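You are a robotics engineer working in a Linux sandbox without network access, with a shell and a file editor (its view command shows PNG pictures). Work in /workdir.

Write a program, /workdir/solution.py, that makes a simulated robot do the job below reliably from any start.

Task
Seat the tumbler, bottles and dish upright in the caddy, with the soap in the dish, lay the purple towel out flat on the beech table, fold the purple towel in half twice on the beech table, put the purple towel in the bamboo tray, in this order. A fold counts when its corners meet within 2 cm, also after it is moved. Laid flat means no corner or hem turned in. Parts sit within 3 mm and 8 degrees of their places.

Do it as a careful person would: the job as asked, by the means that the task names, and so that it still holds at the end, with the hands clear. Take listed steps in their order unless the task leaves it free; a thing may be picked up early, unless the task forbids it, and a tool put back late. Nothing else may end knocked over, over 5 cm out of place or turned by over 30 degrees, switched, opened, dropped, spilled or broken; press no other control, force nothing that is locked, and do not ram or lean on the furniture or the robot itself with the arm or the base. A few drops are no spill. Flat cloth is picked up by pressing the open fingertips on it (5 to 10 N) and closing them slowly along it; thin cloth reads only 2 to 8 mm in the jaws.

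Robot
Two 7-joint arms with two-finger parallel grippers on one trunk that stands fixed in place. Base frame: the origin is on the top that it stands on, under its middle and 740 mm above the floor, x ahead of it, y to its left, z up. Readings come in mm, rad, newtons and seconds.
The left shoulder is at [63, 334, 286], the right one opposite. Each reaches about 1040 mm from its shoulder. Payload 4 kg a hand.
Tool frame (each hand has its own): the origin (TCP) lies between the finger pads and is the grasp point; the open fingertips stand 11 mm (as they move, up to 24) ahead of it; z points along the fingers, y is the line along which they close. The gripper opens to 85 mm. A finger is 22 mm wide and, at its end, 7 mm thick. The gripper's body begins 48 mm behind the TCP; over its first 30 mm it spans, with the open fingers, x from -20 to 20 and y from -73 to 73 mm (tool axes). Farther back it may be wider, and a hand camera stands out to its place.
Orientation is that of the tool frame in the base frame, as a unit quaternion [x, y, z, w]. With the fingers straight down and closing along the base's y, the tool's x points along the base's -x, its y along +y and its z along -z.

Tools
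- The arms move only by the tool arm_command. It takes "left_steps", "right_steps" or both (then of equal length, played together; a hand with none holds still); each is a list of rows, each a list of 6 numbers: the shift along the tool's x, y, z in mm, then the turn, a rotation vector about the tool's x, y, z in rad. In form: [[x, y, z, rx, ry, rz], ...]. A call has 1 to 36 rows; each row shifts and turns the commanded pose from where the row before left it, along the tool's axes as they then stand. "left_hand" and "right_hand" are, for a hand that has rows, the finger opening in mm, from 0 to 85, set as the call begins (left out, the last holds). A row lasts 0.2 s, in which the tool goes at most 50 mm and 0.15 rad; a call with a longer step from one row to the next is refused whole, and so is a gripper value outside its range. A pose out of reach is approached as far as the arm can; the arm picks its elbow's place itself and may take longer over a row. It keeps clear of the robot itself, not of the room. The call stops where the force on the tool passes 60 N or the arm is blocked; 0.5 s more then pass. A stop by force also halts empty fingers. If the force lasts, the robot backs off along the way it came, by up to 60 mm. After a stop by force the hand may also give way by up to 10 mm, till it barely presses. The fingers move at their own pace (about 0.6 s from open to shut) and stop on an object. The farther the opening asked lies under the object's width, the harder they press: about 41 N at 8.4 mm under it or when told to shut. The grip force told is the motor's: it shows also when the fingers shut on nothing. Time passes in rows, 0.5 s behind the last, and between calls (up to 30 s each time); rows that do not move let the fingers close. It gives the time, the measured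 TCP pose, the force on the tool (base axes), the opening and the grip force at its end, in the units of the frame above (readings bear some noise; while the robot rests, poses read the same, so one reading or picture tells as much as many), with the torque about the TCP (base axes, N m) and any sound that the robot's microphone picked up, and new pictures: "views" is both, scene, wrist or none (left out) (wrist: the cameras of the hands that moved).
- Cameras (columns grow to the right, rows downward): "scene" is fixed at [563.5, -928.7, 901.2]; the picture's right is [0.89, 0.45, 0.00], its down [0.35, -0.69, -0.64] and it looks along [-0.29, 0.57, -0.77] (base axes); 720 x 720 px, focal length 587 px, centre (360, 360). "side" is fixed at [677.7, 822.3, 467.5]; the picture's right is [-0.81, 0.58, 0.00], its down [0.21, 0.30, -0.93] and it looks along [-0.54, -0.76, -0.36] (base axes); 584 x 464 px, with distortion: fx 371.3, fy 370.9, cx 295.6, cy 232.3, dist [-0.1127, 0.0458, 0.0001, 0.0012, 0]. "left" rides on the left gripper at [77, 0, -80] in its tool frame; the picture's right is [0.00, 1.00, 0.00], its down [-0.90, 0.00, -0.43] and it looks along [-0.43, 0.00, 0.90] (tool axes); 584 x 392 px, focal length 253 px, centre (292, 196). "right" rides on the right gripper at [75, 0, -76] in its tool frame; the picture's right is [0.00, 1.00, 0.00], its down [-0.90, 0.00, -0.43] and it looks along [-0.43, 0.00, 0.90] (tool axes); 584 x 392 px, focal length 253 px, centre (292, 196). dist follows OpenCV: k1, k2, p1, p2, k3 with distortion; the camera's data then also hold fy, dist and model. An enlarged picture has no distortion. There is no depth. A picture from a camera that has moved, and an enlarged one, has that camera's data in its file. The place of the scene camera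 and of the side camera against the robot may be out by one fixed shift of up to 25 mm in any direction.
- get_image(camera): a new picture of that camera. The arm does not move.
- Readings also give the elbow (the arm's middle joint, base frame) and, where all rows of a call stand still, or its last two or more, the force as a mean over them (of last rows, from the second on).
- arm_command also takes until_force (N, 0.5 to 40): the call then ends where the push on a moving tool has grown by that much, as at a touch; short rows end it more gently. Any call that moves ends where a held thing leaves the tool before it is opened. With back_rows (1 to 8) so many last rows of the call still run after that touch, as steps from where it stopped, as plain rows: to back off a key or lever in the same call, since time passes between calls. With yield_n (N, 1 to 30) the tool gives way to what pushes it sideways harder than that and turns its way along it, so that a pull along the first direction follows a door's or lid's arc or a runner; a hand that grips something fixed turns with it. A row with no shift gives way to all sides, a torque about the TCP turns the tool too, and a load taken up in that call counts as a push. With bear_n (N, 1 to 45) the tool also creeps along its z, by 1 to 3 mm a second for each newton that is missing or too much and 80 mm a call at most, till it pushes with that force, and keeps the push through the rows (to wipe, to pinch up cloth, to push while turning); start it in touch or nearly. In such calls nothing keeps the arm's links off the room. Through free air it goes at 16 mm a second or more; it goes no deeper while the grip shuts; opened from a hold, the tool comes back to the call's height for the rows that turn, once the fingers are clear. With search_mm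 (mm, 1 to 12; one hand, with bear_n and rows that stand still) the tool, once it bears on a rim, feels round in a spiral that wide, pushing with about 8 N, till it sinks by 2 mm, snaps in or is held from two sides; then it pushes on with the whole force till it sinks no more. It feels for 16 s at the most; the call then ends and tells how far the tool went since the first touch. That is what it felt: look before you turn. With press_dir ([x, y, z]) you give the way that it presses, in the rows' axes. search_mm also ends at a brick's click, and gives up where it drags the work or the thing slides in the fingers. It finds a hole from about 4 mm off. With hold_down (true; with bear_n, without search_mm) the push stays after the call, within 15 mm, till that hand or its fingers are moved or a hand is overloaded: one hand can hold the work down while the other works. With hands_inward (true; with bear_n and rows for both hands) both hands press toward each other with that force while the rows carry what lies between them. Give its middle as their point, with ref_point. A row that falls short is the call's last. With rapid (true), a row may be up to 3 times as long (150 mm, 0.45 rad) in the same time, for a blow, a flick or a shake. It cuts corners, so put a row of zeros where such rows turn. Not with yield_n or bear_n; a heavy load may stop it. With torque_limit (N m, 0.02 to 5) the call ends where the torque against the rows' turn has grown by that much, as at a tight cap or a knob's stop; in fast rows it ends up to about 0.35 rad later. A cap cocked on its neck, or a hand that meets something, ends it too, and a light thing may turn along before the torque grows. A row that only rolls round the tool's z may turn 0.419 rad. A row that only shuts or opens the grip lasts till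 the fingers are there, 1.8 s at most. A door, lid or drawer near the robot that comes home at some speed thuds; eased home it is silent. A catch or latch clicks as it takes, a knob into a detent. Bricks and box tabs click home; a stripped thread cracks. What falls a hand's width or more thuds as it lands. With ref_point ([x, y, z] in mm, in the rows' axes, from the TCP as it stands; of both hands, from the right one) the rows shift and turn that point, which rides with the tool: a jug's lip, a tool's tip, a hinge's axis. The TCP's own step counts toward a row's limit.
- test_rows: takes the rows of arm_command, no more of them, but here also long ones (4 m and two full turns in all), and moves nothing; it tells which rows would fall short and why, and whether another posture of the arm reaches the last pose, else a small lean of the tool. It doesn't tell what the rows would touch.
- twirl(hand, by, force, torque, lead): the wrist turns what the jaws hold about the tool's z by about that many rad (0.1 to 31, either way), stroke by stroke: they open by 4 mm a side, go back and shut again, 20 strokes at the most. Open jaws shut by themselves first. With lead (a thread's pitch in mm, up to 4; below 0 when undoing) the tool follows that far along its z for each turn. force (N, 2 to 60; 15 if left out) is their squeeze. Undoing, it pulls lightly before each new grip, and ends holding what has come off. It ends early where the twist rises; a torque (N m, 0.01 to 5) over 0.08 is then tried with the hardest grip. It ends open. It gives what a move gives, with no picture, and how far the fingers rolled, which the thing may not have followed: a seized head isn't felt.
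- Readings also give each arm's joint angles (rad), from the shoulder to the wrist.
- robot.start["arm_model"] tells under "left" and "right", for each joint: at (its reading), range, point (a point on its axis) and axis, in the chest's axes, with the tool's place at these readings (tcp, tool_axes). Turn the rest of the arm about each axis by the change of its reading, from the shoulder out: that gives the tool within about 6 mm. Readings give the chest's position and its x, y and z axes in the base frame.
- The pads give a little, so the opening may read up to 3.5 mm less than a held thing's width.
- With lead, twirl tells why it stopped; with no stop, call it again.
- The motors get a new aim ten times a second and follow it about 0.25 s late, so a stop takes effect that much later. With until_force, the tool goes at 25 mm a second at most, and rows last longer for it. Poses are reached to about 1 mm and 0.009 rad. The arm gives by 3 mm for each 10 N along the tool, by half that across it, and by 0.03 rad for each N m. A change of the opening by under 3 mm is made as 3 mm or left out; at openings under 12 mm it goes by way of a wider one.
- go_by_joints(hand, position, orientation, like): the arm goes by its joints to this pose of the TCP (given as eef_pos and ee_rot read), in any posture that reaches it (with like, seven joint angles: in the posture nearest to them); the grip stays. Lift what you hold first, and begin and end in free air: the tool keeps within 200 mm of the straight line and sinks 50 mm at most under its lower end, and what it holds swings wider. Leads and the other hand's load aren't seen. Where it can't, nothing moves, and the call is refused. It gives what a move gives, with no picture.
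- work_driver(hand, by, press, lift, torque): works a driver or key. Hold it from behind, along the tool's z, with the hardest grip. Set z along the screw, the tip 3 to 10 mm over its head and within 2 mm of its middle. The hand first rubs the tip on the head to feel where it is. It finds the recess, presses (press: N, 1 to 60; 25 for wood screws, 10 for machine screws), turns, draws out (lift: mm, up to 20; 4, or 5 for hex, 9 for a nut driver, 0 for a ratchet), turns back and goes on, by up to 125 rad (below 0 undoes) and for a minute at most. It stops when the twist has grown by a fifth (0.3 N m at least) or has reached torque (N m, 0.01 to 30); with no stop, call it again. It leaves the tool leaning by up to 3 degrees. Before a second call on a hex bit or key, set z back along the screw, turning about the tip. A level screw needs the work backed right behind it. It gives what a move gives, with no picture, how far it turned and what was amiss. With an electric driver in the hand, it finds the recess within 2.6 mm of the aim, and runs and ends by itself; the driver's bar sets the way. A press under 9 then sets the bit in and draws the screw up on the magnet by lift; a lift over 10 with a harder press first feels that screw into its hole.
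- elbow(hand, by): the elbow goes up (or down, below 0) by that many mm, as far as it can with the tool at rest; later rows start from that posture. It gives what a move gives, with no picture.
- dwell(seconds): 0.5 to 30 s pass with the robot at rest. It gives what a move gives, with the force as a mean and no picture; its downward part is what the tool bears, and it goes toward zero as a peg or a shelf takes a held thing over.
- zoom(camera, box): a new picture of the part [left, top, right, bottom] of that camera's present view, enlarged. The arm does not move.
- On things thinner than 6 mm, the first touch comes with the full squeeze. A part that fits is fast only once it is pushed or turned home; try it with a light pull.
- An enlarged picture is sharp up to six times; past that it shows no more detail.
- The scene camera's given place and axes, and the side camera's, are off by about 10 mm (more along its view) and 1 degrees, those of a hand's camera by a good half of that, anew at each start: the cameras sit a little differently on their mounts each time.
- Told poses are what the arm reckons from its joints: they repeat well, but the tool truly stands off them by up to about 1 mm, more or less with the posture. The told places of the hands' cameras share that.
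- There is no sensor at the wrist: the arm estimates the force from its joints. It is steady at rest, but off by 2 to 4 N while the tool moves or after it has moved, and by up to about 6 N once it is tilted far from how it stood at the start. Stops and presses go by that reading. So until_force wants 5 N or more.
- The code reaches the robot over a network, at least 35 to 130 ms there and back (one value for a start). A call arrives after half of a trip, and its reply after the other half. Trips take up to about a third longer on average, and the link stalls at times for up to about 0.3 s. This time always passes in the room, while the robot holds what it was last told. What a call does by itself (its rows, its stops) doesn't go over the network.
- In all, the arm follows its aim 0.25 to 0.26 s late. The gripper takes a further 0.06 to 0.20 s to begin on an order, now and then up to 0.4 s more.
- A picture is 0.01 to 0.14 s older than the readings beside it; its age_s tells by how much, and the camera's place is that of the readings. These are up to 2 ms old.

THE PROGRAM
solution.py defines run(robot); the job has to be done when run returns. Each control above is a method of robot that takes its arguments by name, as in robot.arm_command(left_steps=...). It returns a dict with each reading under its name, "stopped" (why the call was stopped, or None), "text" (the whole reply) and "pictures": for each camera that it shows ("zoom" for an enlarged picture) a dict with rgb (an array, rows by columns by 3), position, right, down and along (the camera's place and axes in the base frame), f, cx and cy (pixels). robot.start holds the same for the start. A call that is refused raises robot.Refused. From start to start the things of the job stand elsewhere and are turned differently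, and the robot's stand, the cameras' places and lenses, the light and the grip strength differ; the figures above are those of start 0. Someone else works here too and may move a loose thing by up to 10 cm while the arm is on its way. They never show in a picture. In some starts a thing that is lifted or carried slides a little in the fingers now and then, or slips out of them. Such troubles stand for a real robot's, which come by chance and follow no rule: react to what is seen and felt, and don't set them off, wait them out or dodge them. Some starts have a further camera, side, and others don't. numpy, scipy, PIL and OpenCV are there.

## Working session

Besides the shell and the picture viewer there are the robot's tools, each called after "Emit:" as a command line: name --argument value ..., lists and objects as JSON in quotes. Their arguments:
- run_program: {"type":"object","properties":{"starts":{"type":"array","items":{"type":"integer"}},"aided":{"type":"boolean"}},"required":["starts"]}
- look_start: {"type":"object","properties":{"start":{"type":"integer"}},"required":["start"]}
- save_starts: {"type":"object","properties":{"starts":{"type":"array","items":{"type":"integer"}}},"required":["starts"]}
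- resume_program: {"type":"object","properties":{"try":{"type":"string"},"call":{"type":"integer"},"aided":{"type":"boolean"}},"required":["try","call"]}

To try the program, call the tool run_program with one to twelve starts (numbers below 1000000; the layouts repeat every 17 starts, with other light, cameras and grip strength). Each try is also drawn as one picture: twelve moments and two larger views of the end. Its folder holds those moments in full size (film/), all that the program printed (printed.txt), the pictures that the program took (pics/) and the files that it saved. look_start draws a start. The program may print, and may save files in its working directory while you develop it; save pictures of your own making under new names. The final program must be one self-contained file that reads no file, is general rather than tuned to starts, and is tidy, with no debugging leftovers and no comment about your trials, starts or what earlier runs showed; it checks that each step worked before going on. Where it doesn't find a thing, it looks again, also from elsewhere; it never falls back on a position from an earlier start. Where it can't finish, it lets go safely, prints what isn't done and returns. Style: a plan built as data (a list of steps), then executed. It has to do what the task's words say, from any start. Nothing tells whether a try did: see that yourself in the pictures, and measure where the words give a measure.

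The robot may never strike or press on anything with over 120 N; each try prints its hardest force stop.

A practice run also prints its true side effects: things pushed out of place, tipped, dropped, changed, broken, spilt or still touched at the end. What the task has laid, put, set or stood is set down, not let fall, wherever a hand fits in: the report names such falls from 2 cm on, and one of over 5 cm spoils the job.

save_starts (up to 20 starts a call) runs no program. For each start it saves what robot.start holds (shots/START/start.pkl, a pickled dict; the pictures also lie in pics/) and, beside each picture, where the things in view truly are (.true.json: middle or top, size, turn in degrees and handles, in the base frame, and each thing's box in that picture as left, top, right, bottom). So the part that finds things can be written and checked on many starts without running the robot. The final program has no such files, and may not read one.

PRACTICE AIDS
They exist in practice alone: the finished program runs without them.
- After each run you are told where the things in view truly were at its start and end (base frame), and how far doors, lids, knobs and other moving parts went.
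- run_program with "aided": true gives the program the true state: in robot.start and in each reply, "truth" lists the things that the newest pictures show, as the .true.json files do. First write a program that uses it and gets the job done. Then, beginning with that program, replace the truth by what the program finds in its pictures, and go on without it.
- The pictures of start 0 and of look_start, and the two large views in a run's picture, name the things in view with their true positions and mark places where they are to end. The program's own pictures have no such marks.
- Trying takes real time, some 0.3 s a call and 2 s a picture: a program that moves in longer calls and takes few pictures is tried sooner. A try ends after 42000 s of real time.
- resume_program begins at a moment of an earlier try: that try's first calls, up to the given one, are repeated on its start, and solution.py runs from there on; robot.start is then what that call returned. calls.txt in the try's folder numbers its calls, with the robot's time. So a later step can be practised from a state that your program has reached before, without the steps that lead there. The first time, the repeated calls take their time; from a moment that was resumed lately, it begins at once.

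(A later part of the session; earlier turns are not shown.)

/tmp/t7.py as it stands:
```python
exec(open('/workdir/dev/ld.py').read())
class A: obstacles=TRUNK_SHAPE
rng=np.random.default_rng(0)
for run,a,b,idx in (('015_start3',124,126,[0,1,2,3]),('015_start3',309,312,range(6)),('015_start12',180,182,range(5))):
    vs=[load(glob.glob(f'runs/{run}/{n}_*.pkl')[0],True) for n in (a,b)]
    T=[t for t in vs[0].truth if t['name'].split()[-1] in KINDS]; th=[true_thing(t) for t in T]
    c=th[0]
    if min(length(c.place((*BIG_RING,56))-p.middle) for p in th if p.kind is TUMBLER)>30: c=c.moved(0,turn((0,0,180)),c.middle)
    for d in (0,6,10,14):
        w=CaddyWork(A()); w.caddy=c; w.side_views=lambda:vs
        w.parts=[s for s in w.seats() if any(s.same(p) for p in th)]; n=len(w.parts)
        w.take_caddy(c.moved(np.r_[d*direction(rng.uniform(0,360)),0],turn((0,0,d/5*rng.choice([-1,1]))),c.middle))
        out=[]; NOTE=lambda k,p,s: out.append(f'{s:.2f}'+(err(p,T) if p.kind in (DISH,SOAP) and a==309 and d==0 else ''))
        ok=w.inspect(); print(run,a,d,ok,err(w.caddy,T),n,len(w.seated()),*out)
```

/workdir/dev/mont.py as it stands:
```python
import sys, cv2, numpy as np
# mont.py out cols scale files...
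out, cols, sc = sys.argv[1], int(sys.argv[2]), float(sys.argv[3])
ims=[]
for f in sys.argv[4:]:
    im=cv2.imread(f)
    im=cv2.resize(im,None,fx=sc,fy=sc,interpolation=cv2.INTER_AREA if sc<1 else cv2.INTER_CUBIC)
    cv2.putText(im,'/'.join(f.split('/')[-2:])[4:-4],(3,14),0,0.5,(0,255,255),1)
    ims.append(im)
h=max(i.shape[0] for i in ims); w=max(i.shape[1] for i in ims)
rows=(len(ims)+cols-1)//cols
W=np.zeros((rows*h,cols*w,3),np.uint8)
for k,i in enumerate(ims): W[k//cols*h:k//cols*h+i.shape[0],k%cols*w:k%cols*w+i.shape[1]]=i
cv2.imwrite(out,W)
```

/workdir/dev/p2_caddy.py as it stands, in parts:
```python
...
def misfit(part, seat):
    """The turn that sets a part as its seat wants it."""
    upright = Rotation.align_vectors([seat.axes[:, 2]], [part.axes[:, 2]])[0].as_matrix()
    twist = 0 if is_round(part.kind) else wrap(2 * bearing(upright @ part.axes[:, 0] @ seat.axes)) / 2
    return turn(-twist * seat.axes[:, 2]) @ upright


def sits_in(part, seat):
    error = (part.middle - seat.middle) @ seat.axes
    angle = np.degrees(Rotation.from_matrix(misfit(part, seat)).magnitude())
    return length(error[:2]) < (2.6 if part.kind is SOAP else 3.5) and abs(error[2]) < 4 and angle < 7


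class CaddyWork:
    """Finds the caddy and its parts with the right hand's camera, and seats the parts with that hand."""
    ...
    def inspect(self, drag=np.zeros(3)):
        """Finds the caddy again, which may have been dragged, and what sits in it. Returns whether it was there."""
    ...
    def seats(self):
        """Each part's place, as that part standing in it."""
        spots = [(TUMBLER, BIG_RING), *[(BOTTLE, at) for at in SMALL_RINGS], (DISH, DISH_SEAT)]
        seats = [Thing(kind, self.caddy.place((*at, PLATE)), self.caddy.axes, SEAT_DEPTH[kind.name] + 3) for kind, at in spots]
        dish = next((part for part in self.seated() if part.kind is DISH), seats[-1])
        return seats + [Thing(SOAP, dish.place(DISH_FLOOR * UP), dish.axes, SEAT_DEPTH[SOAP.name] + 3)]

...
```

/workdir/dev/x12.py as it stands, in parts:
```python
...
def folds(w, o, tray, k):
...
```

```bash
cd /workdir; sed -i 's/(2.6 if part.kind is SOAP else 3.5)/(2.6 if part.kind is SOAP else 6)/' dev/p2_caddy.py; python3 /tmp/t7.py | sed -n 5,7p | cut -c1-90; cat dev/p3_towel.py
```

```text
015_start3 309 0 True cadd e(0.9,0.4,-0.7) tilt 0.9/0 yaw -0.4 6 5 0.55 0.86 0.67 0.62 0.5
015_start3 309 6 True cadd e(0.9,0.3,-0.8) tilt 0.8/0 yaw -0.4 6 5 0.54 0.87 0.67 0.62 0.5
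015_start3 309 10 True cadd e(1.0,0.5,-0.6) tilt 0.9/0 yaw -0.5 6 5 0.55 0.82 0.67 0.63 0.

# ---------------------------------------------------------------- seeing the towel

TOWEL_LONG, TOWEL_SHORT, CLOTH = 497., 300., 4.

# A convex corner of an outline: where it is, its angle, its index on the outline and the directions of its sides.
Corner = namedtuple('Corner', 'point angle index sides')


class Edge(namedtuple('Edge', 'start end whole')):
    """A straight stretch of an outline, with the cloth on its left; `whole` if it is a full side of the towel."""

    @property
    def is_long(self):
        return length(self.end - self.start) > TOWEL_SHORT + 25


def cloth_mask(view):
    """The patch of purplish pixels that holds the most surely purple ones."""
    red, green, blue = view.logs()
    sure = ndimage.binary_opening((red + blue - 2 * green > 0.3) & (blue > red - 0.05), iterations=2)
    likely = ndimage.binary_opening((red + blue - 2 * green > 0.22) & (blue > green - 0.02) & (red > green + 0.03))
    labels, _ = ndimage.label(sure | likely)
    areas = np.bincount(labels[sure], minlength=1)
    if areas.max() < 600:
        raise Trouble('the towel is not in view')
    return ndimage.binary_fill_holes(labels == areas.argmax())


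def tip_ray(view, distance):
    """The line of sight to the middle of the lowest finger's length of a hanging cloth."""
    rays = view.ray(np.argwhere(cloth_mask(view))[:, ::-1])
    lowest = rays[np.argmin(rays[:, 2] / length(rays[:, :2]))]
    return unit(rays[length(rays - lowest) < 42 / distance].mean(axis=0))


def meeting_point(origins, rays):
    """The point nearest to some lines of sight, and its greatest distance from one of them."""
    aside = np.eye(3) - np.einsum('ni,nj->nij', rays, rays)
    point = np.linalg.solve(aside.sum(axis=0), np.einsum('nij,nj->i', aside, origins))
    return point, length(np.einsum('nij,nj->ni', aside, point - origins)).max()


class Outline:
    """The outline of the purple cloth in a view, taken as lying at the given height."""

    SPACING = 2.

    def __init__(self, view, height=CLOTH):
        self.view, self.height = view, height
        contours, _ = cv2.findContours(cloth_mask(view).astype(np.uint8), cv2.RETR_EXTERNAL, cv2.CHAIN_APPROX_NONE)
        pixels = max(contours, key=len)[::-1, 0].astype(float)
        pixels = self._sharpened(ndimage.gaussian_filter1d(pixels, 1., axis=0, mode='wrap'))
        points = view.on_plane(pixels, height)[:, :2]
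        if cross(points, np.roll(points, -1, axis=0)).sum() < 0:
            points = points[::-1]
        points = np.vstack([points, points[:1]])
        arc = np.r_[0, np.cumsum(length(np.diff(points, axis=0)))]
        self.points = np.array([np.interp(np.arange(0, arc[-1], self.SPACING), arc, c) for c in points.T]).T
        self.seen = view.clear(view.pixel(lifted(self.points, height)))
        moments = cv2.moments(self.points.astype(np.float32))
        self.area = moments['m00']
        self.middle = np.array([moments['m10'], moments['m01']]) / self.area

    def _sharpened(self, pixels):
        """Moves each outline pixel to where the colour changes most."""
        rgb = cv2.GaussianBlur(self.view.rgb.astype(np.float32), (0, 0), 0.8)
        tint = (rgb[..., 2] - rgb[..., 1]) / (rgb.sum(axis=2) + 30)
        normal = across(unit(np.roll(pixels, -2, axis=0) - np.roll(pixels, 2, axis=0)))
        offsets = np.arange(-3, 3.1, 0.5)
        change = np.abs(np.gradient(sample(tint, pixels[:, None] + offsets[:, None] * normal[:, None]), axis=1)) ** 2
        shift = change @ offsets / (change.sum(axis=1) + 1e-9)
        return pixels + ndimage.gaussian_filter1d(shift, 1., mode='wrap')[:, None] * normal

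    def along(self, index, start, stop):
        """Indices of the outline from `start` to `stop` mm past an index (before it, where negative)."""
        steps = np.arange(abs(start), abs(stop) + 1, self.SPACING) * np.sign(stop) / self.SPACING
        return (index + steps.astype(int)) % len(self.points)

    def inward(self, index, span=50):
        """The direction that halves the outline's angle at an index."""
        ends = self.points[[self.along(index, span, span)[0], self.along(index, span, -span)[0]]]
        back, ahead = unit(ends - self.points[index])[::-1]
        return direction(bearing(ahead) + (bearing(back) - bearing(ahead)) % 360 / 2)

    def depth(self, point):
        """How far inside the outline a point lies."""
        return cv2.pointPolygonTest(self.points.astype(np.float32), tuple(map(float, point)), True)

    def corners(self, least, most):
        """Sharp convex corners with straight edges."""
        before, after = (np.roll(self.points, k, axis=0) - self.points for k in (12, -12))
        bend = np.degrees(np.arctan2(cross(after, before), np.sum(after * before, axis=1))) % 360
        found = []
        for index in np.flatnonzero((bend == ndimage.minimum_filter1d(bend, 25, mode='wrap')) & (bend < 135)):
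            sides = [self.along(index, 8, reach) for reach in (50, -50)]
            if not all(self.seen[side].all() for side in sides):
                continue
            lines = [fit_line(self.points[side]) for side in sides]
            (p, u, rough_u), (q, v, rough_v) = lines
            angle = np.degrees(np.arccos(np.clip(u @ v, -1, 1)))
            if not least < angle < most or max(rough_u, rough_v) > 2.:
                continue
            point = p + u * cross(q - p, v) / cross(u, v)
            if length(point - self.points[index]) < 9:
                found.append(Corner(point, angle, index, (u, v)))
        return found

    def straight_run(self, index, way, tolerance=10.):
        """Where the outline stops running straight from an index, forward or back (way 1 or -1)."""
        indices = self.along(index, 8, way * 540)
        for count in range(20, len(indices), 2):
            points = self.points[indices[:count]]
            chord = unit(points[-1] - points[0])
            if np.abs(cross(chord, points - points[0])).max() > tolerance or not self.seen[indices[count]]:
                break
        return self.points[indices[count - 6]]

    def edges(self):
        """The straight stretches that begin at a square corner and are long enough to hold the towel by."""
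        corners, found = self.corners(75, 105), []
        for corner, way in product(corners, (1, -1)):
            end = self.straight_run(corner.index, way)
            mates = [c.point for c in corners if length(c.point - end) < 30]
            end = mates[0] if mates else end
            size = length(end - corner.point)
            whole = bool(mates) and min(abs(size - TOWEL_LONG), abs(size - TOWEL_SHORT)) < 15
            if size > 190:
                found.append(Edge(*(corner.point, end)[::way], whole))
        return found

    def rectangle(self):
        """The least rectangle round the outline: middle, direction of its side nearest to x, and its two sizes."""
        middle, sizes, angle = cv2.minAreaRect(self.points.astype(np.float32))
        quarters = round(angle / 90)
        return np.array(middle), direction(angle - 90 * quarters), np.array(sizes[::-1] if quarters % 2 else sizes)


def fit_line(points):
    """A point of the best line, its direction from the first point to the last, and the points' scatter about it."""
    middle = points.mean(axis=0)
    way = np.linalg.svd(points - middle, full_matrices=False)[2][0]
    way = way * np.sign(way @ (points[-1] - points[0]))
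    return middle, way, cross(way, points - middle).std()


# ---------------------------------------------------------------- handling the towel

FINGERTIP = 23.     # ahead of the TCP
PINCH_OPENING, PINCH_FORCE, HEM_INSET = 60, 9, 42.
PINCH_TAKES = PINCH_OPENING / 2     # the cloth on each side of a pinch that goes into the jaws
FLAT_REAR = 64.
HANG_X, HANG_Y, HANG_HEIGHT, TIP_HEIGHT = 440., -50., 775., 240.


def level(hand, position, roll, tilt=90.):
    """A pose that points toward the other arm's side, with the camera below (roll 0) or above (roll 180)."""
    return Pose(np.array(position, float), 180 + SIDE[hand] * (90 - roll), np.array([0., -tilt * SIDE[hand]]))


class TowelWork:
    """Works the towel in the free lane of the table between the caddy (at y = low) and the tray (at y = high)."""

    def __init__(self, arms, low, high):
        self.arms, self.low, self.high = arms, low, high
        self.middle = (low + high) / 2
        self.flat_y = float(np.clip(-60., low + 180, high - 160))

    # ---- looking

    def park(self, hand):
        return self.arms.reachable(hand, (400, self.middle + 340 * SIDE[hand], 330), 180)

    def survey(self, cloth_height=CLOTH, spot=None):
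        """The towel's outline, as whole as can be had, with the hands empty."""
        arms, outlines = self.arms, []
        spot = (330, self.flat_y) if spot is None else spot
        spares = [(430, self.high), (430, self.low), (200, self.middle)]
        for yaw, height in ((270, 370), (180, 420), (270, 440), (180, 440), (270, 440)):
            hand = LEFT if spot[1] > self.high - 100 else RIGHT
            arms.move({hand: arms.reachable(hand, (*spot, height), yaw), OTHER[hand]: self.park(OTHER[hand])},
                      openings={hand: WIDE_OPEN})
            try:
                outlines.append(Outline(arms.view(hand), cloth_height))
            except Trouble:
                spares.append(spares.pop(0))
                spot = spares[-1]
                continue
            if outlines[-1].seen.all():
                return outlines[-1]
            if len(outlines) == 3:
                break
            spot = np.clip(outlines[-1].middle, (220, self.low), (480, self.high + 100))
        if not outlines:
            raise Trouble('the towel was not found')
        return max(outlines, key=lambda outline: outline.area)

    def is_free(self, point, margin):
        return self.low + margin < point[1] < self.high - margin and 60 + margin < point[0] < TABLE_FRONT - margin

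    # ---- holding

    def holds(self, hand):
        return 0.9 < self.arms.opening(hand) < 45

    def carry(self, paths, step=35., **options):
        self.arms.move(paths, step=step, **options)
        if not all(self.holds(hand) for hand in paths):
            raise Trouble('the cloth slipped out')

    def pinch(self, paths, opening=PINCH_OPENING, force=PINCH_FORCE):
        """Brings the open fingertips down along the paths, presses them on the cloth and shuts them."""
        arms = self.arms
        for extra in (0, 4, 7):
            arms.move(paths, openings={hand: opening + extra for hand in paths})
            arms.grip({hand: opening + extra for hand in paths}, rows=2, bear_n=force + extra)
            arms.grip({hand: 0 for hand in paths}, bear_n=force + extra)
            paths = {hand: [arms.shifted(hand, 20 * UP), path[-1]] for hand, path in paths.items()
                     if not (arms.opening(hand) > 3.2 and self.holds(hand))}
            if not paths:
                return
        raise Trouble('the jaws caught no cloth')

    def release(self, hands, opening=WIDE_OPEN, follow=(0., 0.)):
        """Lets go, moving by `follow` as the fingers open, and rises."""
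        arms = self.arms
        arms.move({hand: arms.shifted(hand, (*follow, 0)) for hand in hands}, step=10, rest=2,
                  openings={hand: opening for hand in hands})
        self.rise(hands)

    def rise(self, hands):
        self.arms.move({hand: [self.arms.shifted(hand, 70 * UP), self.arms.in_the_open(hand, 260)] for hand in hands})

    def put_down(self):
        """Lowers whatever cloth the hands hold onto the lane, lets go and takes the hands away."""
        arms = self.arms
        holding = [hand for hand in HANDS if self.holds(hand)]
        if holding and max(arms.position(hand)[2] for hand in holding) < 90:
            self.release(holding)
            holding = []
        for hand in sorted(set(HANDS) - set(holding), key=lambda h: -arms.position(h)[2]):
            clear = arms.shifted(hand, max(0, 240 - arms.position(hand)[2]) * UP)
            arms.move({hand: [clear, self.park(hand)]}, openings={hand: WIDE_OPEN})
        if holding:
            aside = 130 * (len(holding) - 1)
            arms.move({hand: [arms.reachable(hand, (370, self.middle + aside * SIDE[hand], z), 180) for z in (420, 70)]
                       for hand in holding}, step=35)
            self.release(holding)

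    # ---- from a heap to a towel folded along its diagonal

    def hang_from(self, outline, attempt):
        """One hand pinches the towel at a corner, or else at an end, and holds it up. Returns that hand."""
        arms = self.arms
        spots = {index: outline.points[index] + 40 * outline.inward(index) for index in range(0, len(outline.points), 3)}
        free = [index for index, spot in spots.items() if self.is_free(spot, 40)]
        if not free:
            raise Trouble('no part of the towel lies free')
        index = max(free, key=lambda i: outline.points[i] @ direction(137 * attempt))
        hand = LEFT if spots[index][1] > self.high - 120 else RIGHT
        yaw = easier_yaw(hand, spots[index], bearing(outline.inward(index)))
        arms.move({h: self.park(h) for h in HANDS})
        self.pinch({hand: [arms.reachable(hand, (*spots[index], z), yaw, direction(yaw), ahead=FINGERTIP)
                           for z in (180, 60, 12)]})
        self.carry({hand: [arms.at_height(hand, 330), level(hand, (HANG_X, HANG_Y, HANG_HEIGHT), 180)]}, rest=4)
        return hand

    def take_tip(self, hand):
        """Takes the lowest tip of the towel that hangs from the other hand, and returns the distance between the grips."""
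        arms, holder, side = self.arms, OTHER[hand], SIDE[hand]

        def sight(shift):
            arms.move({hand: level(hand, (HANG_X + shift, HANG_Y + 190 * side, TIP_HEIGHT + 55), 0)},
                      openings={hand: WIDE_OPEN}, rest=1)
            view = arms.view(hand)
            return view.origin, tip_ray(view, 270)

        for _ in range(5):
            origin, ray = sight(0)
            rise = TIP_HEIGHT - origin[2] - ray[2] * (HANG_Y - origin[1]) / ray[1]
            lift = np.clip(arms.position(holder)[2] + (max(rise, -130) if rise < 25 else rise + 30), 470, HANG_HEIGHT + 40)
            self.carry({holder: level(holder, (HANG_X, HANG_Y, lift), 180)}, rest=2)
            if rise < -130 and lift > 470:
                continue
            tip, miss = meeting_point(*map(np.array, zip(sight(-60), sight(60))))
            if miss > 12 or length(tip - (HANG_X, HANG_Y, TIP_HEIGHT)) > 150 or tip[2] < 200:
                continue
            arms.move({hand: [level(hand, tip + (0, back * side, 0), 0) for back in (110, 50, 0)]}, step=30)
            arms.grip({hand: 0})
            if self.holds(hand):
                return length(arms.position(hand) - arms.position(holder))
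        raise Trouble('the hanging tip was not caught')

    def hand_over(self, hand, distance):
        """Both hands hold the towel: this one takes it up, and the other lets go."""
        arms, other, aside = self.arms, OTHER[hand], max(60., 0.25 * distance)
        self.carry({hand: [level(hand, (HANG_X, HANG_Y + aside * SIDE[hand], 520), 90),
                           level(hand, (HANG_X, HANG_Y, HANG_HEIGHT), 180)],
                    other: [level(other, (HANG_X, HANG_Y + aside * SIDE[other], 520), 90),
                            level(other, (HANG_X, HANG_Y + 1.6 * aside * SIDE[other], HANG_HEIGHT - 0.65 * distance), 0, 70)]})
        arms.grip({other: WIDE_OPEN})
        arms.move({other: arms.pose(other)._replace(position=arms.position(other) - 50 * arms.axes(other)[:, 2])}, rest=3)

    def lay_diagonal(self, distance):
        """The hands hold opposite corners: the towel is drawn out and laid down doubled, which bares a short edge."""
        arms, angle = self.arms, 72
        line, ahead = direction(angle), direction(angle - 90)
        yaws = {LEFT: angle + 180, RIGHT: angle + 40}
        end = np.array([400, max(self.low + 80, -260)])
        self.carry({hand: arms.reachable(hand, (400, -20 + 0.36 * distance * SIDE[hand], 480), yaws[hand],
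                                         lean=np.array([0., -35. * SIDE[hand]])) for hand in HANDS})

        def places(*stations):
            return {RIGHT: [arms.reachable(RIGHT, (*(end - back * ahead), z), yaws[RIGHT]) for back, z in stations],
                    LEFT: [arms.reachable(LEFT, (*(end - back * ahead + (distance - 8) * line), max(z, 70)), yaws[LEFT])
                           for back, z in stations]}
        self.carry(places((200, 420), (280, 350)), rest=3)
        self.carry(places((280, 290), (240, 235), (110, 110), (0, 42)))
        self.release([LEFT])

    def lay_by_ear(self):
        """The right hand holds a corner of the doubled towel: the left takes the next one, and they lay the towel out."""
        arms, held = self.arms, self.arms.position(RIGHT)[:2]
        arms.move({LEFT: arms.reachable(LEFT, (*(held + (-90, 270)), 260), 270)}, openings={LEFT: WIDE_OPEN})
        ears = [corner for corner in Outline(arms.view(LEFT)).corners(70, 110)
                if 140 < length(corner.point - held) < TOWEL_SHORT + 10 and self.is_free(corner.point, 40)]
        if not ears:
            raise Trouble('no corner lies next to the held one')
        ear = min(ears, key=lambda corner: corner.point[0])
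        along, inward = sorted(ear.sides, key=lambda side: side @ (ear.point - held))
        point = ear.point + 16 * along + HEM_INSET * inward
        hang = TOWEL_LONG - HEM_INSET - PINCH_TAKES
        end = np.array([FLAT_REAR + 60, self.flat_y + 5])
        plan = self.plan_drape([point, point + 245 * along], end + (hang + 50, 0), end, hang + 20, holding=RIGHT)
        self.drape(plan, (-10, 0), holding=RIGHT)

    def open_up(self, outline, attempt):
        """A hanging towel ends in a corner, and one that hangs from a corner ends in the opposite one."""
        hand = OTHER[self.hang_from(outline, attempt)]
        distance = self.take_tip(hand)
        for _ in range(4):
            self.hand_over(hand, distance)
            hand = OTHER[hand]
            distance = self.take_tip(hand)
            if distance > 495:
                self.lay_diagonal(distance)
                return self.lay_by_ear()
        raise Trouble('no two opposite corners were caught')

    # ---- two hands side by side

    def abreast(self, stations, span, flips, tip=(0., 0.), pinching=False):
        """Paths for the fingertips of both hands; a station is the place midway and the bearing from right to left."""
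        paths = {hand: [] for hand in HANDS}
        for point, height, angle in stations:
            line = direction(angle)
            for spread in range(0, 31, 5):
                poses = {hand: self.arms.reachable(hand, (*(point + SIDE[hand] * span / 2 * line), height),
                                                   angle + flips[hand], line if pinching else None,
                                                   tip - SIDE[hand] * spread * line, FINGERTIP) for hand in HANDS}
                if arms_gap(poses) > 15:
                    break
            else:
                raise Trouble('the hands would touch')
            for hand, pose in poses.items():
                paths[hand].append(pose._replace(position=pose.position + 11 * np.sin(np.radians(length(pose.lean))) * UP))
        return paths

    def plan_abreast(self, span, *legs, holding=None):
        """Paths for legs of stations, each with its lean, with the hands turned as suits them best; None if none do."""
        plans = []
        for flips in ({LEFT: a, RIGHT: b} for a, b in product((0, 180), repeat=2)):
            try:
                paths = [self.abreast(stations, span - 3 * (n > 0), flips, tip, n == 0) for n, (stations, tip) in enumerate(legs)]
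            except Trouble:
                continue
            if holding and abs(wrap(paths[0][holding][0].yaw - self.arms.pose(holding).yaw)) > 90:
                continue
            poses = {hand: [pose for path in paths for pose in path[hand]] for hand in HANDS}
            twist = np.abs(np.unwrap([[last_joint(hand, p) for p in poses[hand]] for hand in HANDS], period=360)).max()
            if twist < 160:
                plans.append((twist / 10 + sum(length(path[hand][-1].lean) for path in paths for hand in HANDS), paths))
        return min(plans, key=lambda plan: plan[0], default=(0, None))[1]

    def plan_drape(self, points, start, end, hang, thickness=CLOTH, tip=0, holding=None):
        """Plans to pinch the towel across the line through two points, let it hang, and draw it down onto the table.

        The cloth, `hang` long, first touches the table at `start`; the hands finish with their middle at `end`.
        """
        start, end = np.array(start, float), np.array(end, float)
        way = unit(end - start)
        final = 90 if abs(way[0]) > abs(way[1]) else 0
        final += wrap(2 * (bearing(way) + 90 - final)) / 2
        first = final + wrap(2 * (bearing(points[1] - points[0]) - final)) / 2
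        middle, upright = np.mean(points, axis=0), np.zeros(2)
        down = [(middle, z, first) for z in (200, 50, thickness - 1)]
        up = [(middle, 100, first), (start + 110 * way, hang + 50, final), (start - 15 * way, hang + 40, final)]
        out = [(start, hang - 15, final), ((start + end) / 2, 0.45 * hang + 5, final), (end - 30 * way, thickness + 36, final),
               (end + 3 * way, thickness + 24, final), (end, thickness + 8, final)]
        return self.plan_abreast(length(points[1] - points[0]), (down, upright), (up, upright), (out, tip * way),
                                 holding=holding)

    def drape(self, plan, follow, opening=PINCH_OPENING, force=PINCH_FORCE, holding=None):
        if plan is None:
            raise Trouble('the hands cannot take this hold')
        if not holding:
            self.arms.move({hand: self.park(hand) for hand in HANDS})
        self.pinch({hand: path for hand, path in plan[0].items() if hand != holding}, opening, force)
        self.carry(plan[1], rest=4)
        self.carry(plan[2], step=30)
        self.release(HANDS, opening + 10, follow)

    # ---- laying flat

    def hem_points(self, outline, edge):
        """The places nearest to an edge's ends where both fingers land on cloth that lies on the table."""
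        along = unit(edge.end - edge.start)
        inward, points = across(along), []
        for end, way in ((edge.start, along), (edge.end, -along)):
            for distance in range(16, 130, 4):
                rim = outline.points[np.argmin(length(outline.points - end - distance * way)
                                               + 3 * np.abs((outline.points - end) @ way - distance))]
                point = rim + HEM_INSET * inward
                fingers = [point + k * PINCH_TAKES * inward for k in (-1, 1)]
                if outline.depth(fingers[1]) > 12 and all(self.is_free(f, 8) for f in fingers):
                    points.append(point)
                    break
        return points if len(points) == 2 and length(points[1] - points[0]) > 165 else None

    def plan_lay(self, outline, edge):
        """Plans to hang the towel from an edge and lay it out with its length along x. Returns the plan and its way.

        A pinched hem tends to stay turned under. Laid forward, it ends over the table's front edge and drops open.
        """
        points, inset = self.hem_points(outline, edge), HEM_INSET + PINCH_TAKES
        if points is None:
            return None, None
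        along = unit(edge.end - edge.start)
        outward = -across(along)
        hang = (TOWEL_SHORT if edge.is_long else TOWEL_LONG) - inset
        if edge.is_long:
            way = direction(90 * np.sign(outward[1]))
            end = np.array([FLAT_REAR + TOWEL_LONG / 2, self.flat_y]) + (TOWEL_SHORT / 2 - inset) * way
            start = end - (hang + 45) * way
        elif outward[0] < 0:
            way, end = direction(180), np.array([FLAT_REAR + inset, self.flat_y])
            start = end - (hang + 35) * way
        else:
            way, start, end = direction(0), np.array([135, max(self.flat_y, -80)]), np.array([565, self.flat_y])
        line = across(way) * np.sign(across(way) @ along)
        shift = line * ((np.mean(points, axis=0) - (edge.start + edge.end) / 2) @ along)
        return self.plan_drape(points, start + shift, end + shift, hang), way

    def draw_back(self, edge):
        """Presses two fingertips on the towel near its rear edge and slides it into its place."""
        arms, along = self.arms, unit(edge.start - edge.end)
        down, back = {}, {}
        for hand in HANDS:
            start = (edge.start + edge.end) / 2 - 35 * across(along) + 100 * SIDE[hand] * along
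            end = np.array([FLAT_REAR + 35, self.flat_y + 100 * SIDE[hand]])
            last = arms.reachable(hand, (*end, CLOTH + 4), 180, lean=np.array([-15., 0.]), ahead=FINGERTIP)
            down[hand] = [last._replace(position=last.position + (*(start - end), rise)) for rise in (150, 40, 2)]
            back[hand] = np.r_[end - start, 0]
        arms.move({hand: self.park(hand) for hand in HANDS})
        arms.move(down, openings={hand: 0 for hand in HANDS})
        arms.grip({hand: 0 for hand in HANDS}, rows=2, bear_n=DRAG)
        arms.move({hand: arms.pose(hand)._replace(position=arms.position(hand) + back[hand]) for hand in HANDS},
                  step=10, bear_n=DRAG)
        self.rise(HANDS)

    @staticmethod
    def is_flat(outline):
        _, _, sizes = outline.rectangle()
        return (np.abs(sizes - (TOWEL_LONG, TOWEL_SHORT)).max() < 15 and outline.area > 0.96 * sizes.prod()
                and len(outline.corners(80, 100)) == 4 and outline.points[:, 0].max() < TABLE_FRONT + 25)
```

```bash
cd /workdir; cat dev/x12.py
```

```text
DRAG = 7
def scene(arms): arms.call('get_image', camera='scene')
def flatten(w):
    arms = w.arms; opens = 0; lays = 0; way = direction(180)
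    for attempt in range(10):
        try:
            o = w.survey()
            log('RECT', o.rectangle(), int(o.area), [(c.point.round().tolist(), round(c.angle)) for c in o.corners(60, 120)], own(arms))
            if w.is_flat(o): return o
            if arms.state['time'] > 270: return None
            edges = o.edges() if o.area > 90000 and lays < 4 else []
            log('EDGES', [(e.start.round().tolist(), e.end.round().tolist(), e.whole, round(length(e.end - e.start))) for e in edges])
            rear = [e for e in edges if e.whole and not e.is_long and across(unit(e.end - e.start))[0] > 0.9]
            if rear and way is not None and way[0] > 0.9:
                print('drag'); way = None; w.draw_back(rear[0]); continue
            plans = [(2 * e.whole + length(e.end - e.start) % 400 / 1000 - 1.5 * e.is_long, *w.plan_lay(o, e)) for e in edges]
            plans = [(m - wy @ (direction(0) if way is None else way), p, wy) for m, p, wy in plans if p]
            if plans:
                merit, plan, way = max(plans, key=lambda p: p[0]); lays += 1; print('lay', round(merit, 2), round(bearing(way)))
                w.drape(plan, PINCH_TAKES * way)
            else:
                opens += 1; lays = 0; print('open'); way = direction(180)
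                w.open_up(o, opens - 1)
        except Trouble as t:
            log('TROUBLE', t); print('trouble', str(t)[:60]); scene(arms); w.put_down()
_carry = TowelWork.carry
def carry(self, paths, **k):
    _carry(self, paths, **k)
    if max(self.arms.position(h)[2] for h in paths) > 230 and not {'take_tip', 'hand_over', 'hang_from', 'lay_diagonal'} & set(callers()): scene(self.arms)
TowelWork.carry = carry
_tt = TowelWork.take_tip
def take_tip(self, hand):
    d = _tt(self, hand); log('TIP', d); print('tip', round(d), round(self.arms.opening(hand), 1)); return d
TowelWork.take_tip = take_tip
_mp = meeting_point
def meeting_point(o, r):
    p = _mp(o, r); log('MEET', p); return p
def gaps(arms):
    c = np.array(own(arms)[0], float); return {f'{i}{j}': int(length(c[i, :2] - c[j, :2])) for i in range(4) for j in range(i)}
def folds(w, o, tray, k):
    arms = w.arms; T = [0, 0, 25, 25, 0, 25][k]
    m, u, sz = o.rectangle(); v = across(u); half = sz[1] / 2 - 16
    w.drape(w.plan_drape([m - half * v, m + half * v], (565, w.flat_y), (300, w.flat_y), 220, tip=-T), (-25, 0))
    o = w.survey(8, (400, w.flat_y)); log('FOLD1', o.rectangle(), own(arms), gaps(arms)); print('fold1', gaps(arms))
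    m, u, sz = o.rectangle(); v = across(u); half = sz[0] / 2 - 20
    W, F = [(60, 8), (75, 12), (60, 14), (75, 8), (60, 8), (70, 10)][k]
    w.drape(w.plan_drape([m - half * u, m + half * u], (m[0], w.high - 270), (m[0], w.high - 110), 150 - W / 2, 9, -T), (0, 25), W, F)
    o = w.survey(14, (m[0], w.high - 170)); log('FOLD2', o.rectangle(), own(arms), gaps(arms)); print('fold2', gaps(arms))
    m, u, sz = o.rectangle(); v = across(u)
    W, inset, tip = [(70, 22, 15), (70, 40, 0), (60, 15, 15), (60, 40, 0), (80, 25, 15), (60, 30, 10)][k]
    c = m + (sz[1] / 2 - inset) * v; tc = np.array(tray['top'][:2]); tv = direction(tray['yaw']); tv = tv * np.sign(tv[1]); ta = bearing(tv) - 90; a = bearing(u)
    w.drape(w.plan_abreast(190, ([(c, z, a) for z in (200, 60, 16)], -tip * v),
                           ([(c - 30 * v, 100, a), (tc - 170 * tv, 170, ta), (tc - 100 * tv, 165, ta)], np.zeros(2)),
                           ([(tc - 20 * tv, 120, ta), (tc + 30 * tv, 65, ta), (tc + 55 * tv, 36, ta)], -tip * tv)), (0, 0), W)
    o = w.survey(20, tc); log('TRAY', o.rectangle(), tc, own(arms), gaps(arms)); print('tray', gaps(arms))
def run(robot):
    global DRAG
    arms = Arms(robot); low, high, tray = true_lane(arms); w = TowelWork(arms, low, high)
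    cd = truth(arms, 'caddy')[0]
    k = {273: 0, 384: 2, 319: 3, 351: 4, 277: 5}.get(int(cd['centre'][0]), 1)
    if k == 0 and cd['centre'][1] < -380: k = 1
    DRAG = [7, 10][k % 2]
    try:
        ax = direction(cd['yaw'] + (90 if cd['size'][1] > cd['size'][0] else 0))
        arms.obstacles = np.vstack([TRUNK_SHAPE, balls((*(cd['centre'][:2] - 110 * ax), 20), (*(cd['centre'][:2] + 110 * ax), 20), 45)])
        for h in HANDS: arms.unfold(h)
        if 0: arms.calibrate({RIGHT: np.array([350, -480, 380.]), LEFT: np.array([380, 60, 380.])}); log('FIX', {h: f.round(2).tolist() for h, f in arms.camera_fix.items()})
        o = flatten(w)
        if o is None: print('not flat'); return
        print('flat at', arms.state['time'])
        folds(w, o, tray, k)
    except Exception as t:
        log('TROUBLE', traceback.format_exc()); print('failed', str(t)[:80]); scene(arms)
```

```bash
cd /workdir; cat >> /tmp/t7.py <<'E'
    if a==309:
        w=CaddyWork(A()); w.caddy=c; w.side_views=lambda:vs; w.parts=w.seats()
        _s=sits_in
        def sits_in(p,s): print(p.kind.name,(p.middle-s.middle)@s.axes,np.degrees(Rotation.from_matrix(misfit(p,s)).magnitude()).round(1)); return _s(p,s)
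        w.inspect(); break
E
python3 /tmp/t7.py | tail -6
```

```text
tumbler [1.9 1.5 1.7] 1.8
bottle [0.1 0.7 0.8] 0.5
bottle [ 0.7 -0.5  0.7] 0.6
bottle [0.1 0.2 0.8] 0.9
dish [ 0.8 -0.3 -0.2] 1.1
soap [-0.6 -3.4  0.4] 0.2
```

```bash
cd /workdir
grep -E "^(RECT|FOLD|TRAY)" runs/012_start0/log.txt | tail -4 | cut -c1-330; ls runs/012_start0/*.png | tail -14 | xargs -n1 basename | paste -sd' '; python3 dev/mont.py /tmp/m.png 4 0.62 $(ls runs/012_start0/*.png | tail -12)
```

```text
RECT (array([314.6, -61.9]), array([ 1., -0.]), array([485.8, 289.4])) 136200 [([86.0, 83.0], 96), ([67.0, -198.0], 89), ([543.0, -214.0], 97), ([562.0, 70.0], 93)] ([[75, 95, 8], [566, 83, 3], [547, -212, 3], [55, -193, 3]], 1.0)
FOLD1 (array([402.9, -61.3]), array([ 1., -0.]), array([234.6, 299.9])) ([[480, 96, 3], [523, 88, 3], [508, -210, 8], [485, -196, 3]], 0.5) {'10': 43, '20': 307, '21': 298, '30': 292, '31': 286, '32': 26}
FOLD2 (array([405.5, -20.7]), array([1., 0.]), array([240.7, 146.4])) ([[496, -58, 4], [517, -15, 3], [521, -81, 12], [522, -65, 6]], 0.25) {'10': 47, '20': 33, '21': 66, '30': 26, '31': 50, '32': 16}
TRAY (array([386.4, 288.7]), array([ 1. , -0.2]), array([245.7, 153.2])) [390. 270.] ([[483, 192, 19], [504, 219, 9], [497, 209, 24], [503, 222, 16]], 0.26) {'10': 34, '20': 22, '21': 12, '30': 36, '31': 3, '32': 14}
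021_take_tip_sight.png 024_take_tip_sight.png 026_take_tip_sight.png 036_open_up_lay_by_ear.png 041_drape_scene.png 046_flatten_survey.png 052_drape_scene.png 057_flatten_survey.png 064_flatten_survey.png 070_drape_scene.png 075_folds_survey.png 085_folds_survey.png 095_folds_survey.png film.png
```

View /tmp/m.png

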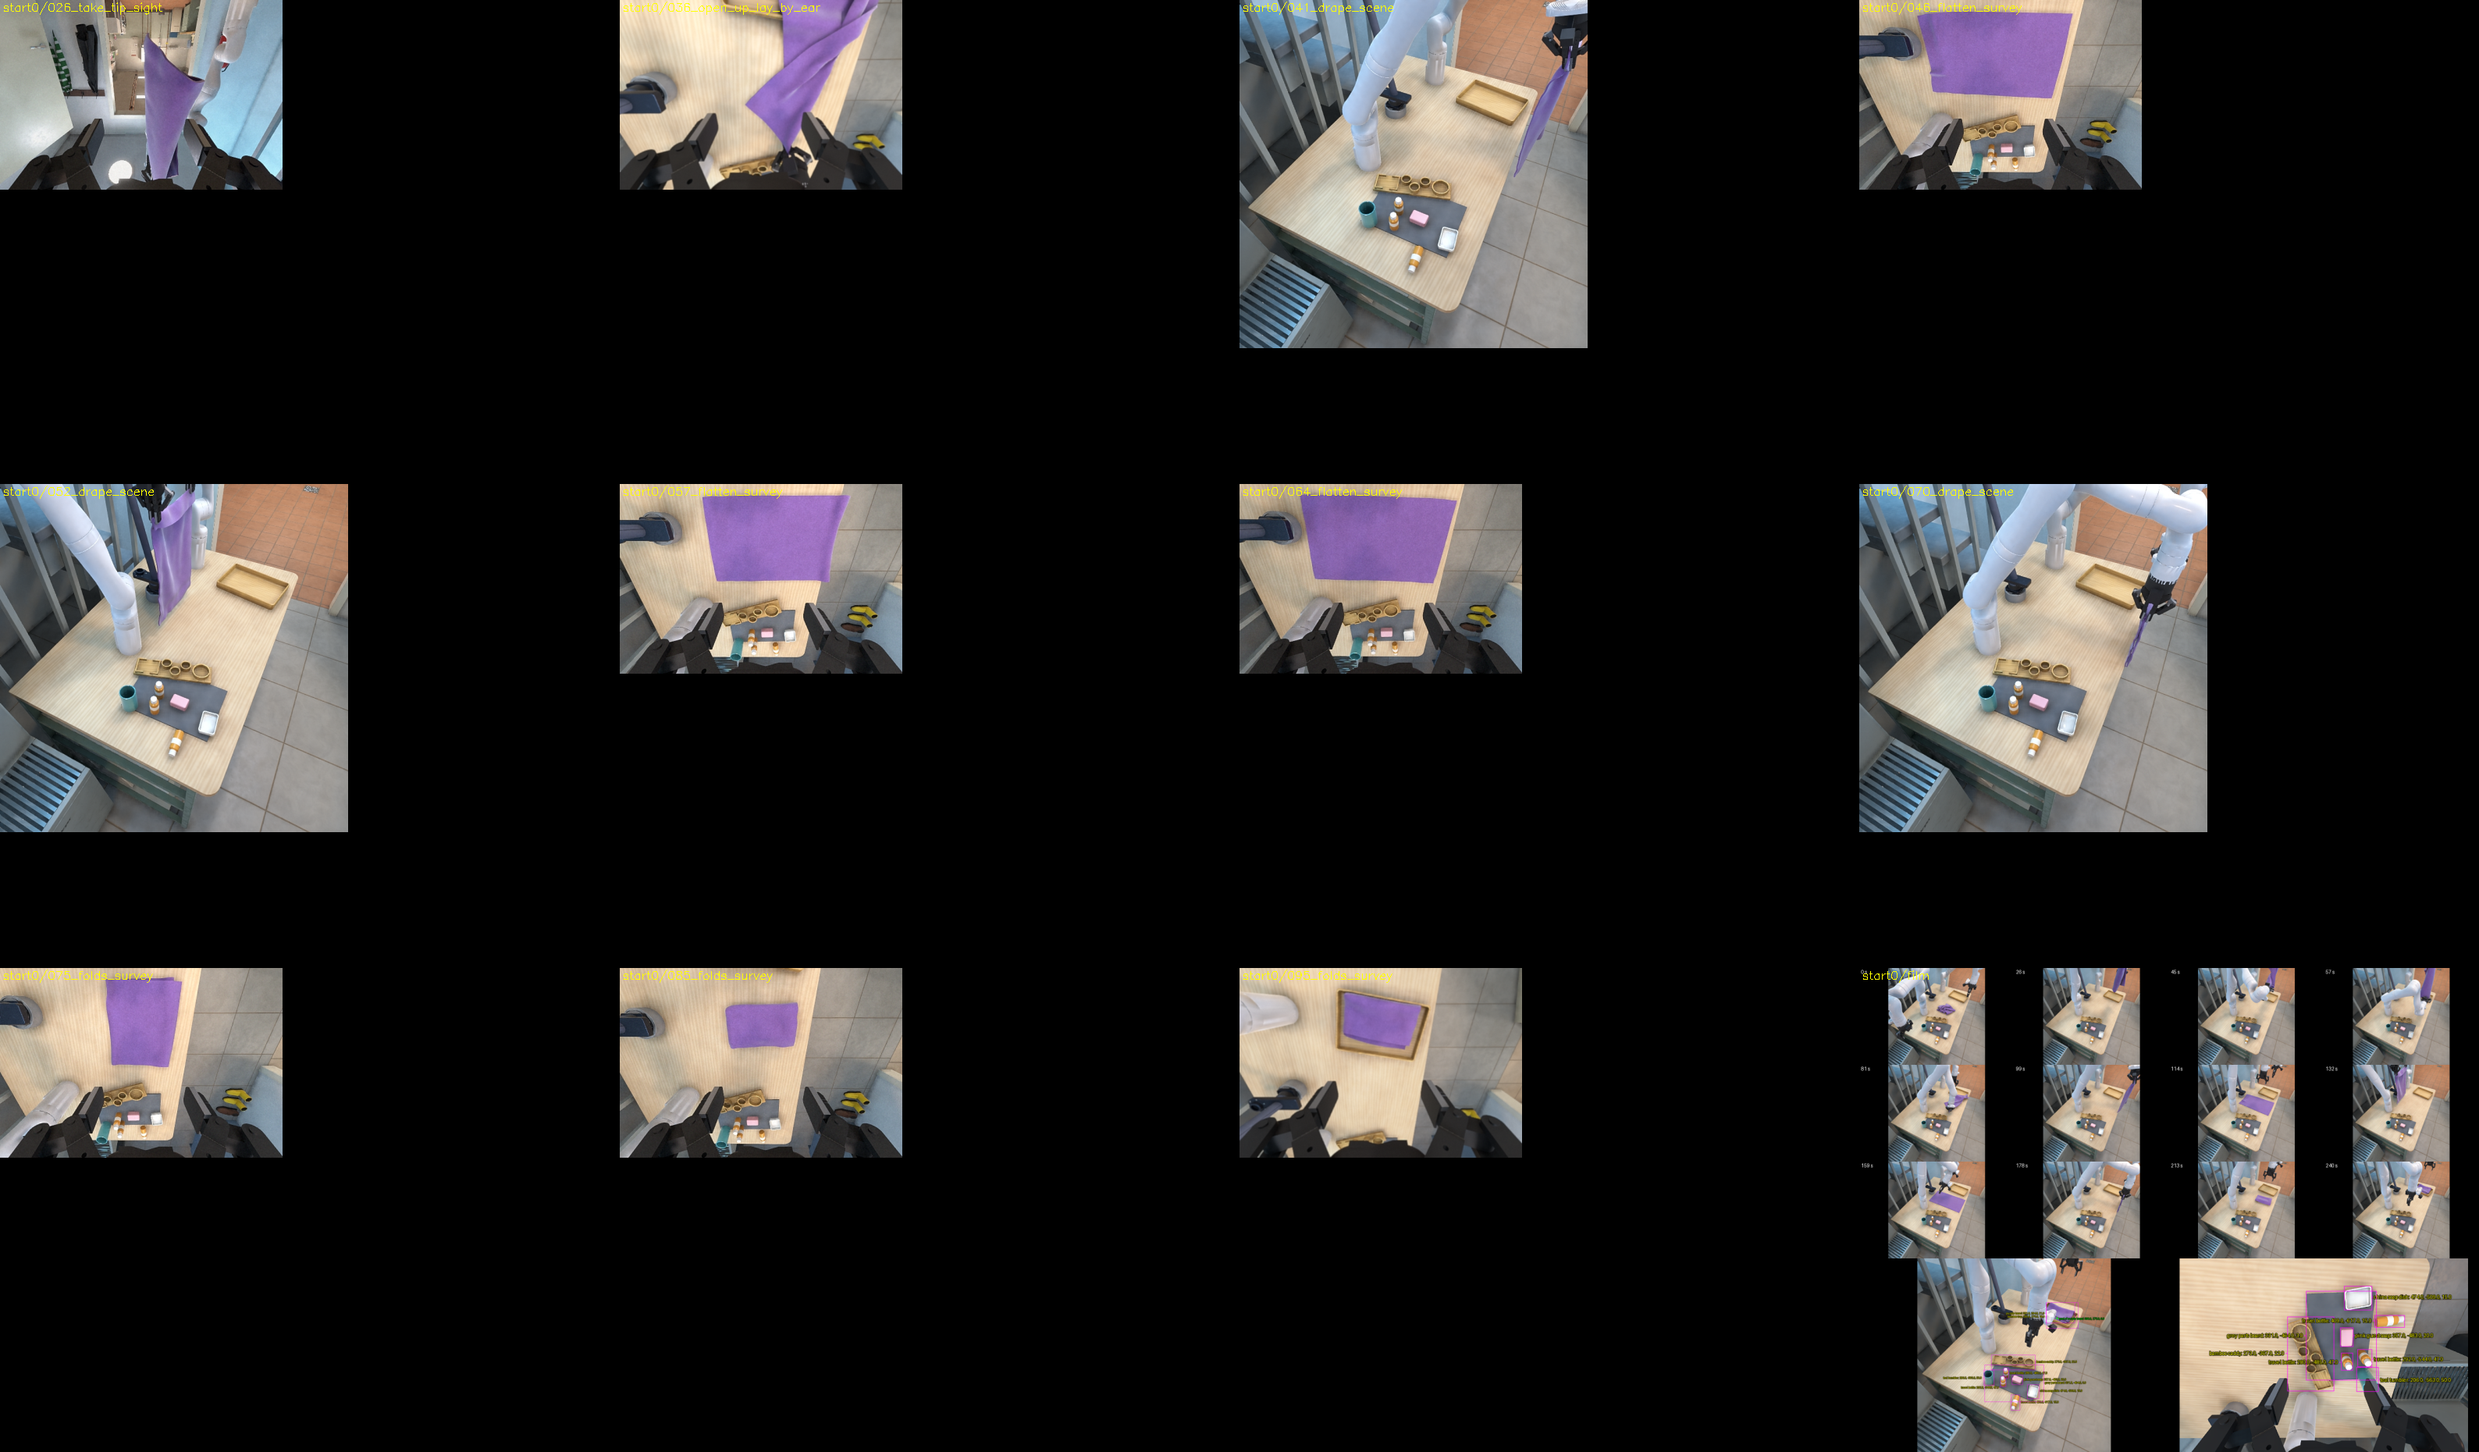

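```bash
cd /workdir; cat > solution.py <<'E'
import time
def run(robot):
    a = time.time(); robot.dwell(seconds=10); print(round(a) % 10000, round(time.time()) % 10000, sorted(k for k in robot.start if 'left' not in k and 'right' not in k), list(robot.start['pictures']))
E
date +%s | cut -c7-
```

```text
1668
```

Emit:
resume_program --try "015_start3" --call 2

```text
start 3: the program ran to its end; ended at 18 s after 1 calls; force stops 0; side effects: none; picture: runs/016_start3/film.png
truly, at the start (base frame, mm): bamboo caddy middle [319.0, -377.0, 22.0], turned 66.0 degrees; teal tumbler middle [243.0, -520.0, 50.0], turned 90.0 degrees; travel bottle middle [244.0, -629.0, 15.0], turned 175.0 degrees; travel bottle middle [322.0, -598.0, 41.0], turned 22.0 degrees; travel bottle middle [313.0, -526.0, 47.0], turned -18.0 degrees; china soap dish middle [413.0, -574.0, 15.0], turned 148.0 degrees; pink guest soap middle [529.0, -596.0, 16.0], turned -77.0 degrees; purple towel middle [302.0, -131.0, 22.0], its own corners [[408.0, -120.0, 3.0], [247.0, -200.0, 3.0], [180.0, -143.0, 14.0], [431.0, -62.0, 5.0]], 25% lying open; beech table top [180.0, -105.0, 0.0], turned 90.0 degrees; towel tray top [399.0, 254.0, 6.0], turned 91.0 degrees; boot dryer key middle [-136.0, -840.0, 190.0], slid to -0.0 (shut 0.0, open 4.0); grey parts board middle [368.0, -474.0, 3.0], turned 90.0 degrees; bamboo tray middle [399.0, 254.0, 18.0], turned 91.0 degrees
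truly, at the end (base frame, mm): bamboo caddy middle [319.0, -377.0, 22.0], turned 66.0 degrees; teal tumbler middle [243.0, -520.0, 50.0], turned 90.0 degrees; travel bottle middle [244.0, -629.0, 15.0], turned 175.0 degrees; travel bottle middle [322.0, -598.0, 41.0], turned 22.0 degrees; travel bottle middle [313.0, -526.0, 47.0], turned -18.0 degrees; china soap dish middle [413.0, -574.0, 15.0], turned 148.0 degrees; pink guest soap middle [529.0, -596.0, 16.0], turned -77.0 degrees; purple towel middle [302.0, -131.0, 22.0], its own corners [[408.0, -120.0, 3.0], [247.0, -200.0, 3.0], [180.0, -143.0, 14.0], [431.0, -62.0, 5.0]], 25% lying open; beech table top [180.0, -105.0, 0.0], turned 90.0 degrees; towel tray top [399.0, 254.0, 6.0], turned 91.0 degrees; grey parts board middle [368.0, -474.0, 3.0], turned 90.0 degrees; bamboo tray middle [399.0, 254.0, 18.0], turned 91.0 degrees
truly, parts that move: boot dryer key slides from 0 (shut) to 4 (open) mm: -0 at the start, -0 to -0 on the way, -0 at the end
1794 1822 ['arm_model', 'chest axes', 'chest position', 'pictures', 'stopped', 'taken', 'text', 'time'] ['right']
```

Emit:
resume_program --try "015_start3" --call 2

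```text
start 3: the program ran to its end; ended at 18 s after 1 calls; force stops 0; side effects: none; picture: runs/017_start3/film.png
truly, at the start (base frame, mm): bamboo caddy middle [319.0, -377.0, 22.0], turned 66.0 degrees; teal tumbler middle [243.0, -520.0, 50.0], turned 90.0 degrees; travel bottle middle [244.0, -629.0, 15.0], turned 175.0 degrees; travel bottle middle [322.0, -598.0, 41.0], turned 22.0 degrees; travel bottle middle [313.0, -526.0, 47.0], turned -18.0 degrees; china soap dish middle [413.0, -574.0, 15.0], turned 148.0 degrees; pink guest soap middle [529.0, -596.0, 16.0], turned -77.0 degrees; purple towel middle [302.0, -131.0, 22.0], its own corners [[408.0, -120.0, 3.0], [247.0, -200.0, 3.0], [180.0, -143.0, 14.0], [431.0, -62.0, 5.0]], 25% lying open; beech table top [180.0, -105.0, 0.0], turned 90.0 degrees; towel tray top [399.0, 254.0, 6.0], turned 91.0 degrees; boot dryer key middle [-136.0, -840.0, 190.0], slid to -0.0 (shut 0.0, open 4.0); grey parts board middle [368.0, -474.0, 3.0], turned 90.0 degrees; bamboo tray middle [399.0, 254.0, 18.0], turned 91.0 degrees
truly, at the end (base frame, mm): bamboo caddy middle [319.0, -377.0, 22.0], turned 66.0 degrees; teal tumbler middle [243.0, -520.0, 50.0], turned 90.0 degrees; travel bottle middle [244.0, -629.0, 15.0], turned 175.0 degrees; travel bottle middle [322.0, -598.0, 41.0], turned 22.0 degrees; travel bottle middle [313.0, -526.0, 47.0], turned -18.0 degrees; china soap dish middle [413.0, -574.0, 15.0], turned 148.0 degrees; pink guest soap middle [529.0, -596.0, 16.0], turned -77.0 degrees; purple towel middle [302.0, -131.0, 22.0], its own corners [[408.0, -120.0, 3.0], [247.0, -200.0, 3.0], [180.0, -143.0, 14.0], [431.0, -62.0, 5.0]], 25% lying open; beech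 table top [180.0, -105.0, 0.0], turned 90.0 degrees; towel tray top [399.0, 254.0, 6.0], turned 91.0 degrees; grey parts board middle [368.0, -474.0, 3.0], turned 90.0 degrees; bamboo tray middle [399.0, 254.0, 18.0], turned 91.0 degrees
truly, parts that move: boot dryer key slides from 0 (shut) to 4 (open) mm: -0 at the start, -0 to -0 on the way, -0 at the end
1919 1950 ['arm_model', 'chest axes', 'chest position', 'pictures', 'stopped', 'taken', 'text', 'time'] ['right']
```

```bash
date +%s | cut -c7-; cd /workdir; ls runs | tail -3
```

```text
1969
015_start9
016_start3
017_start3
```

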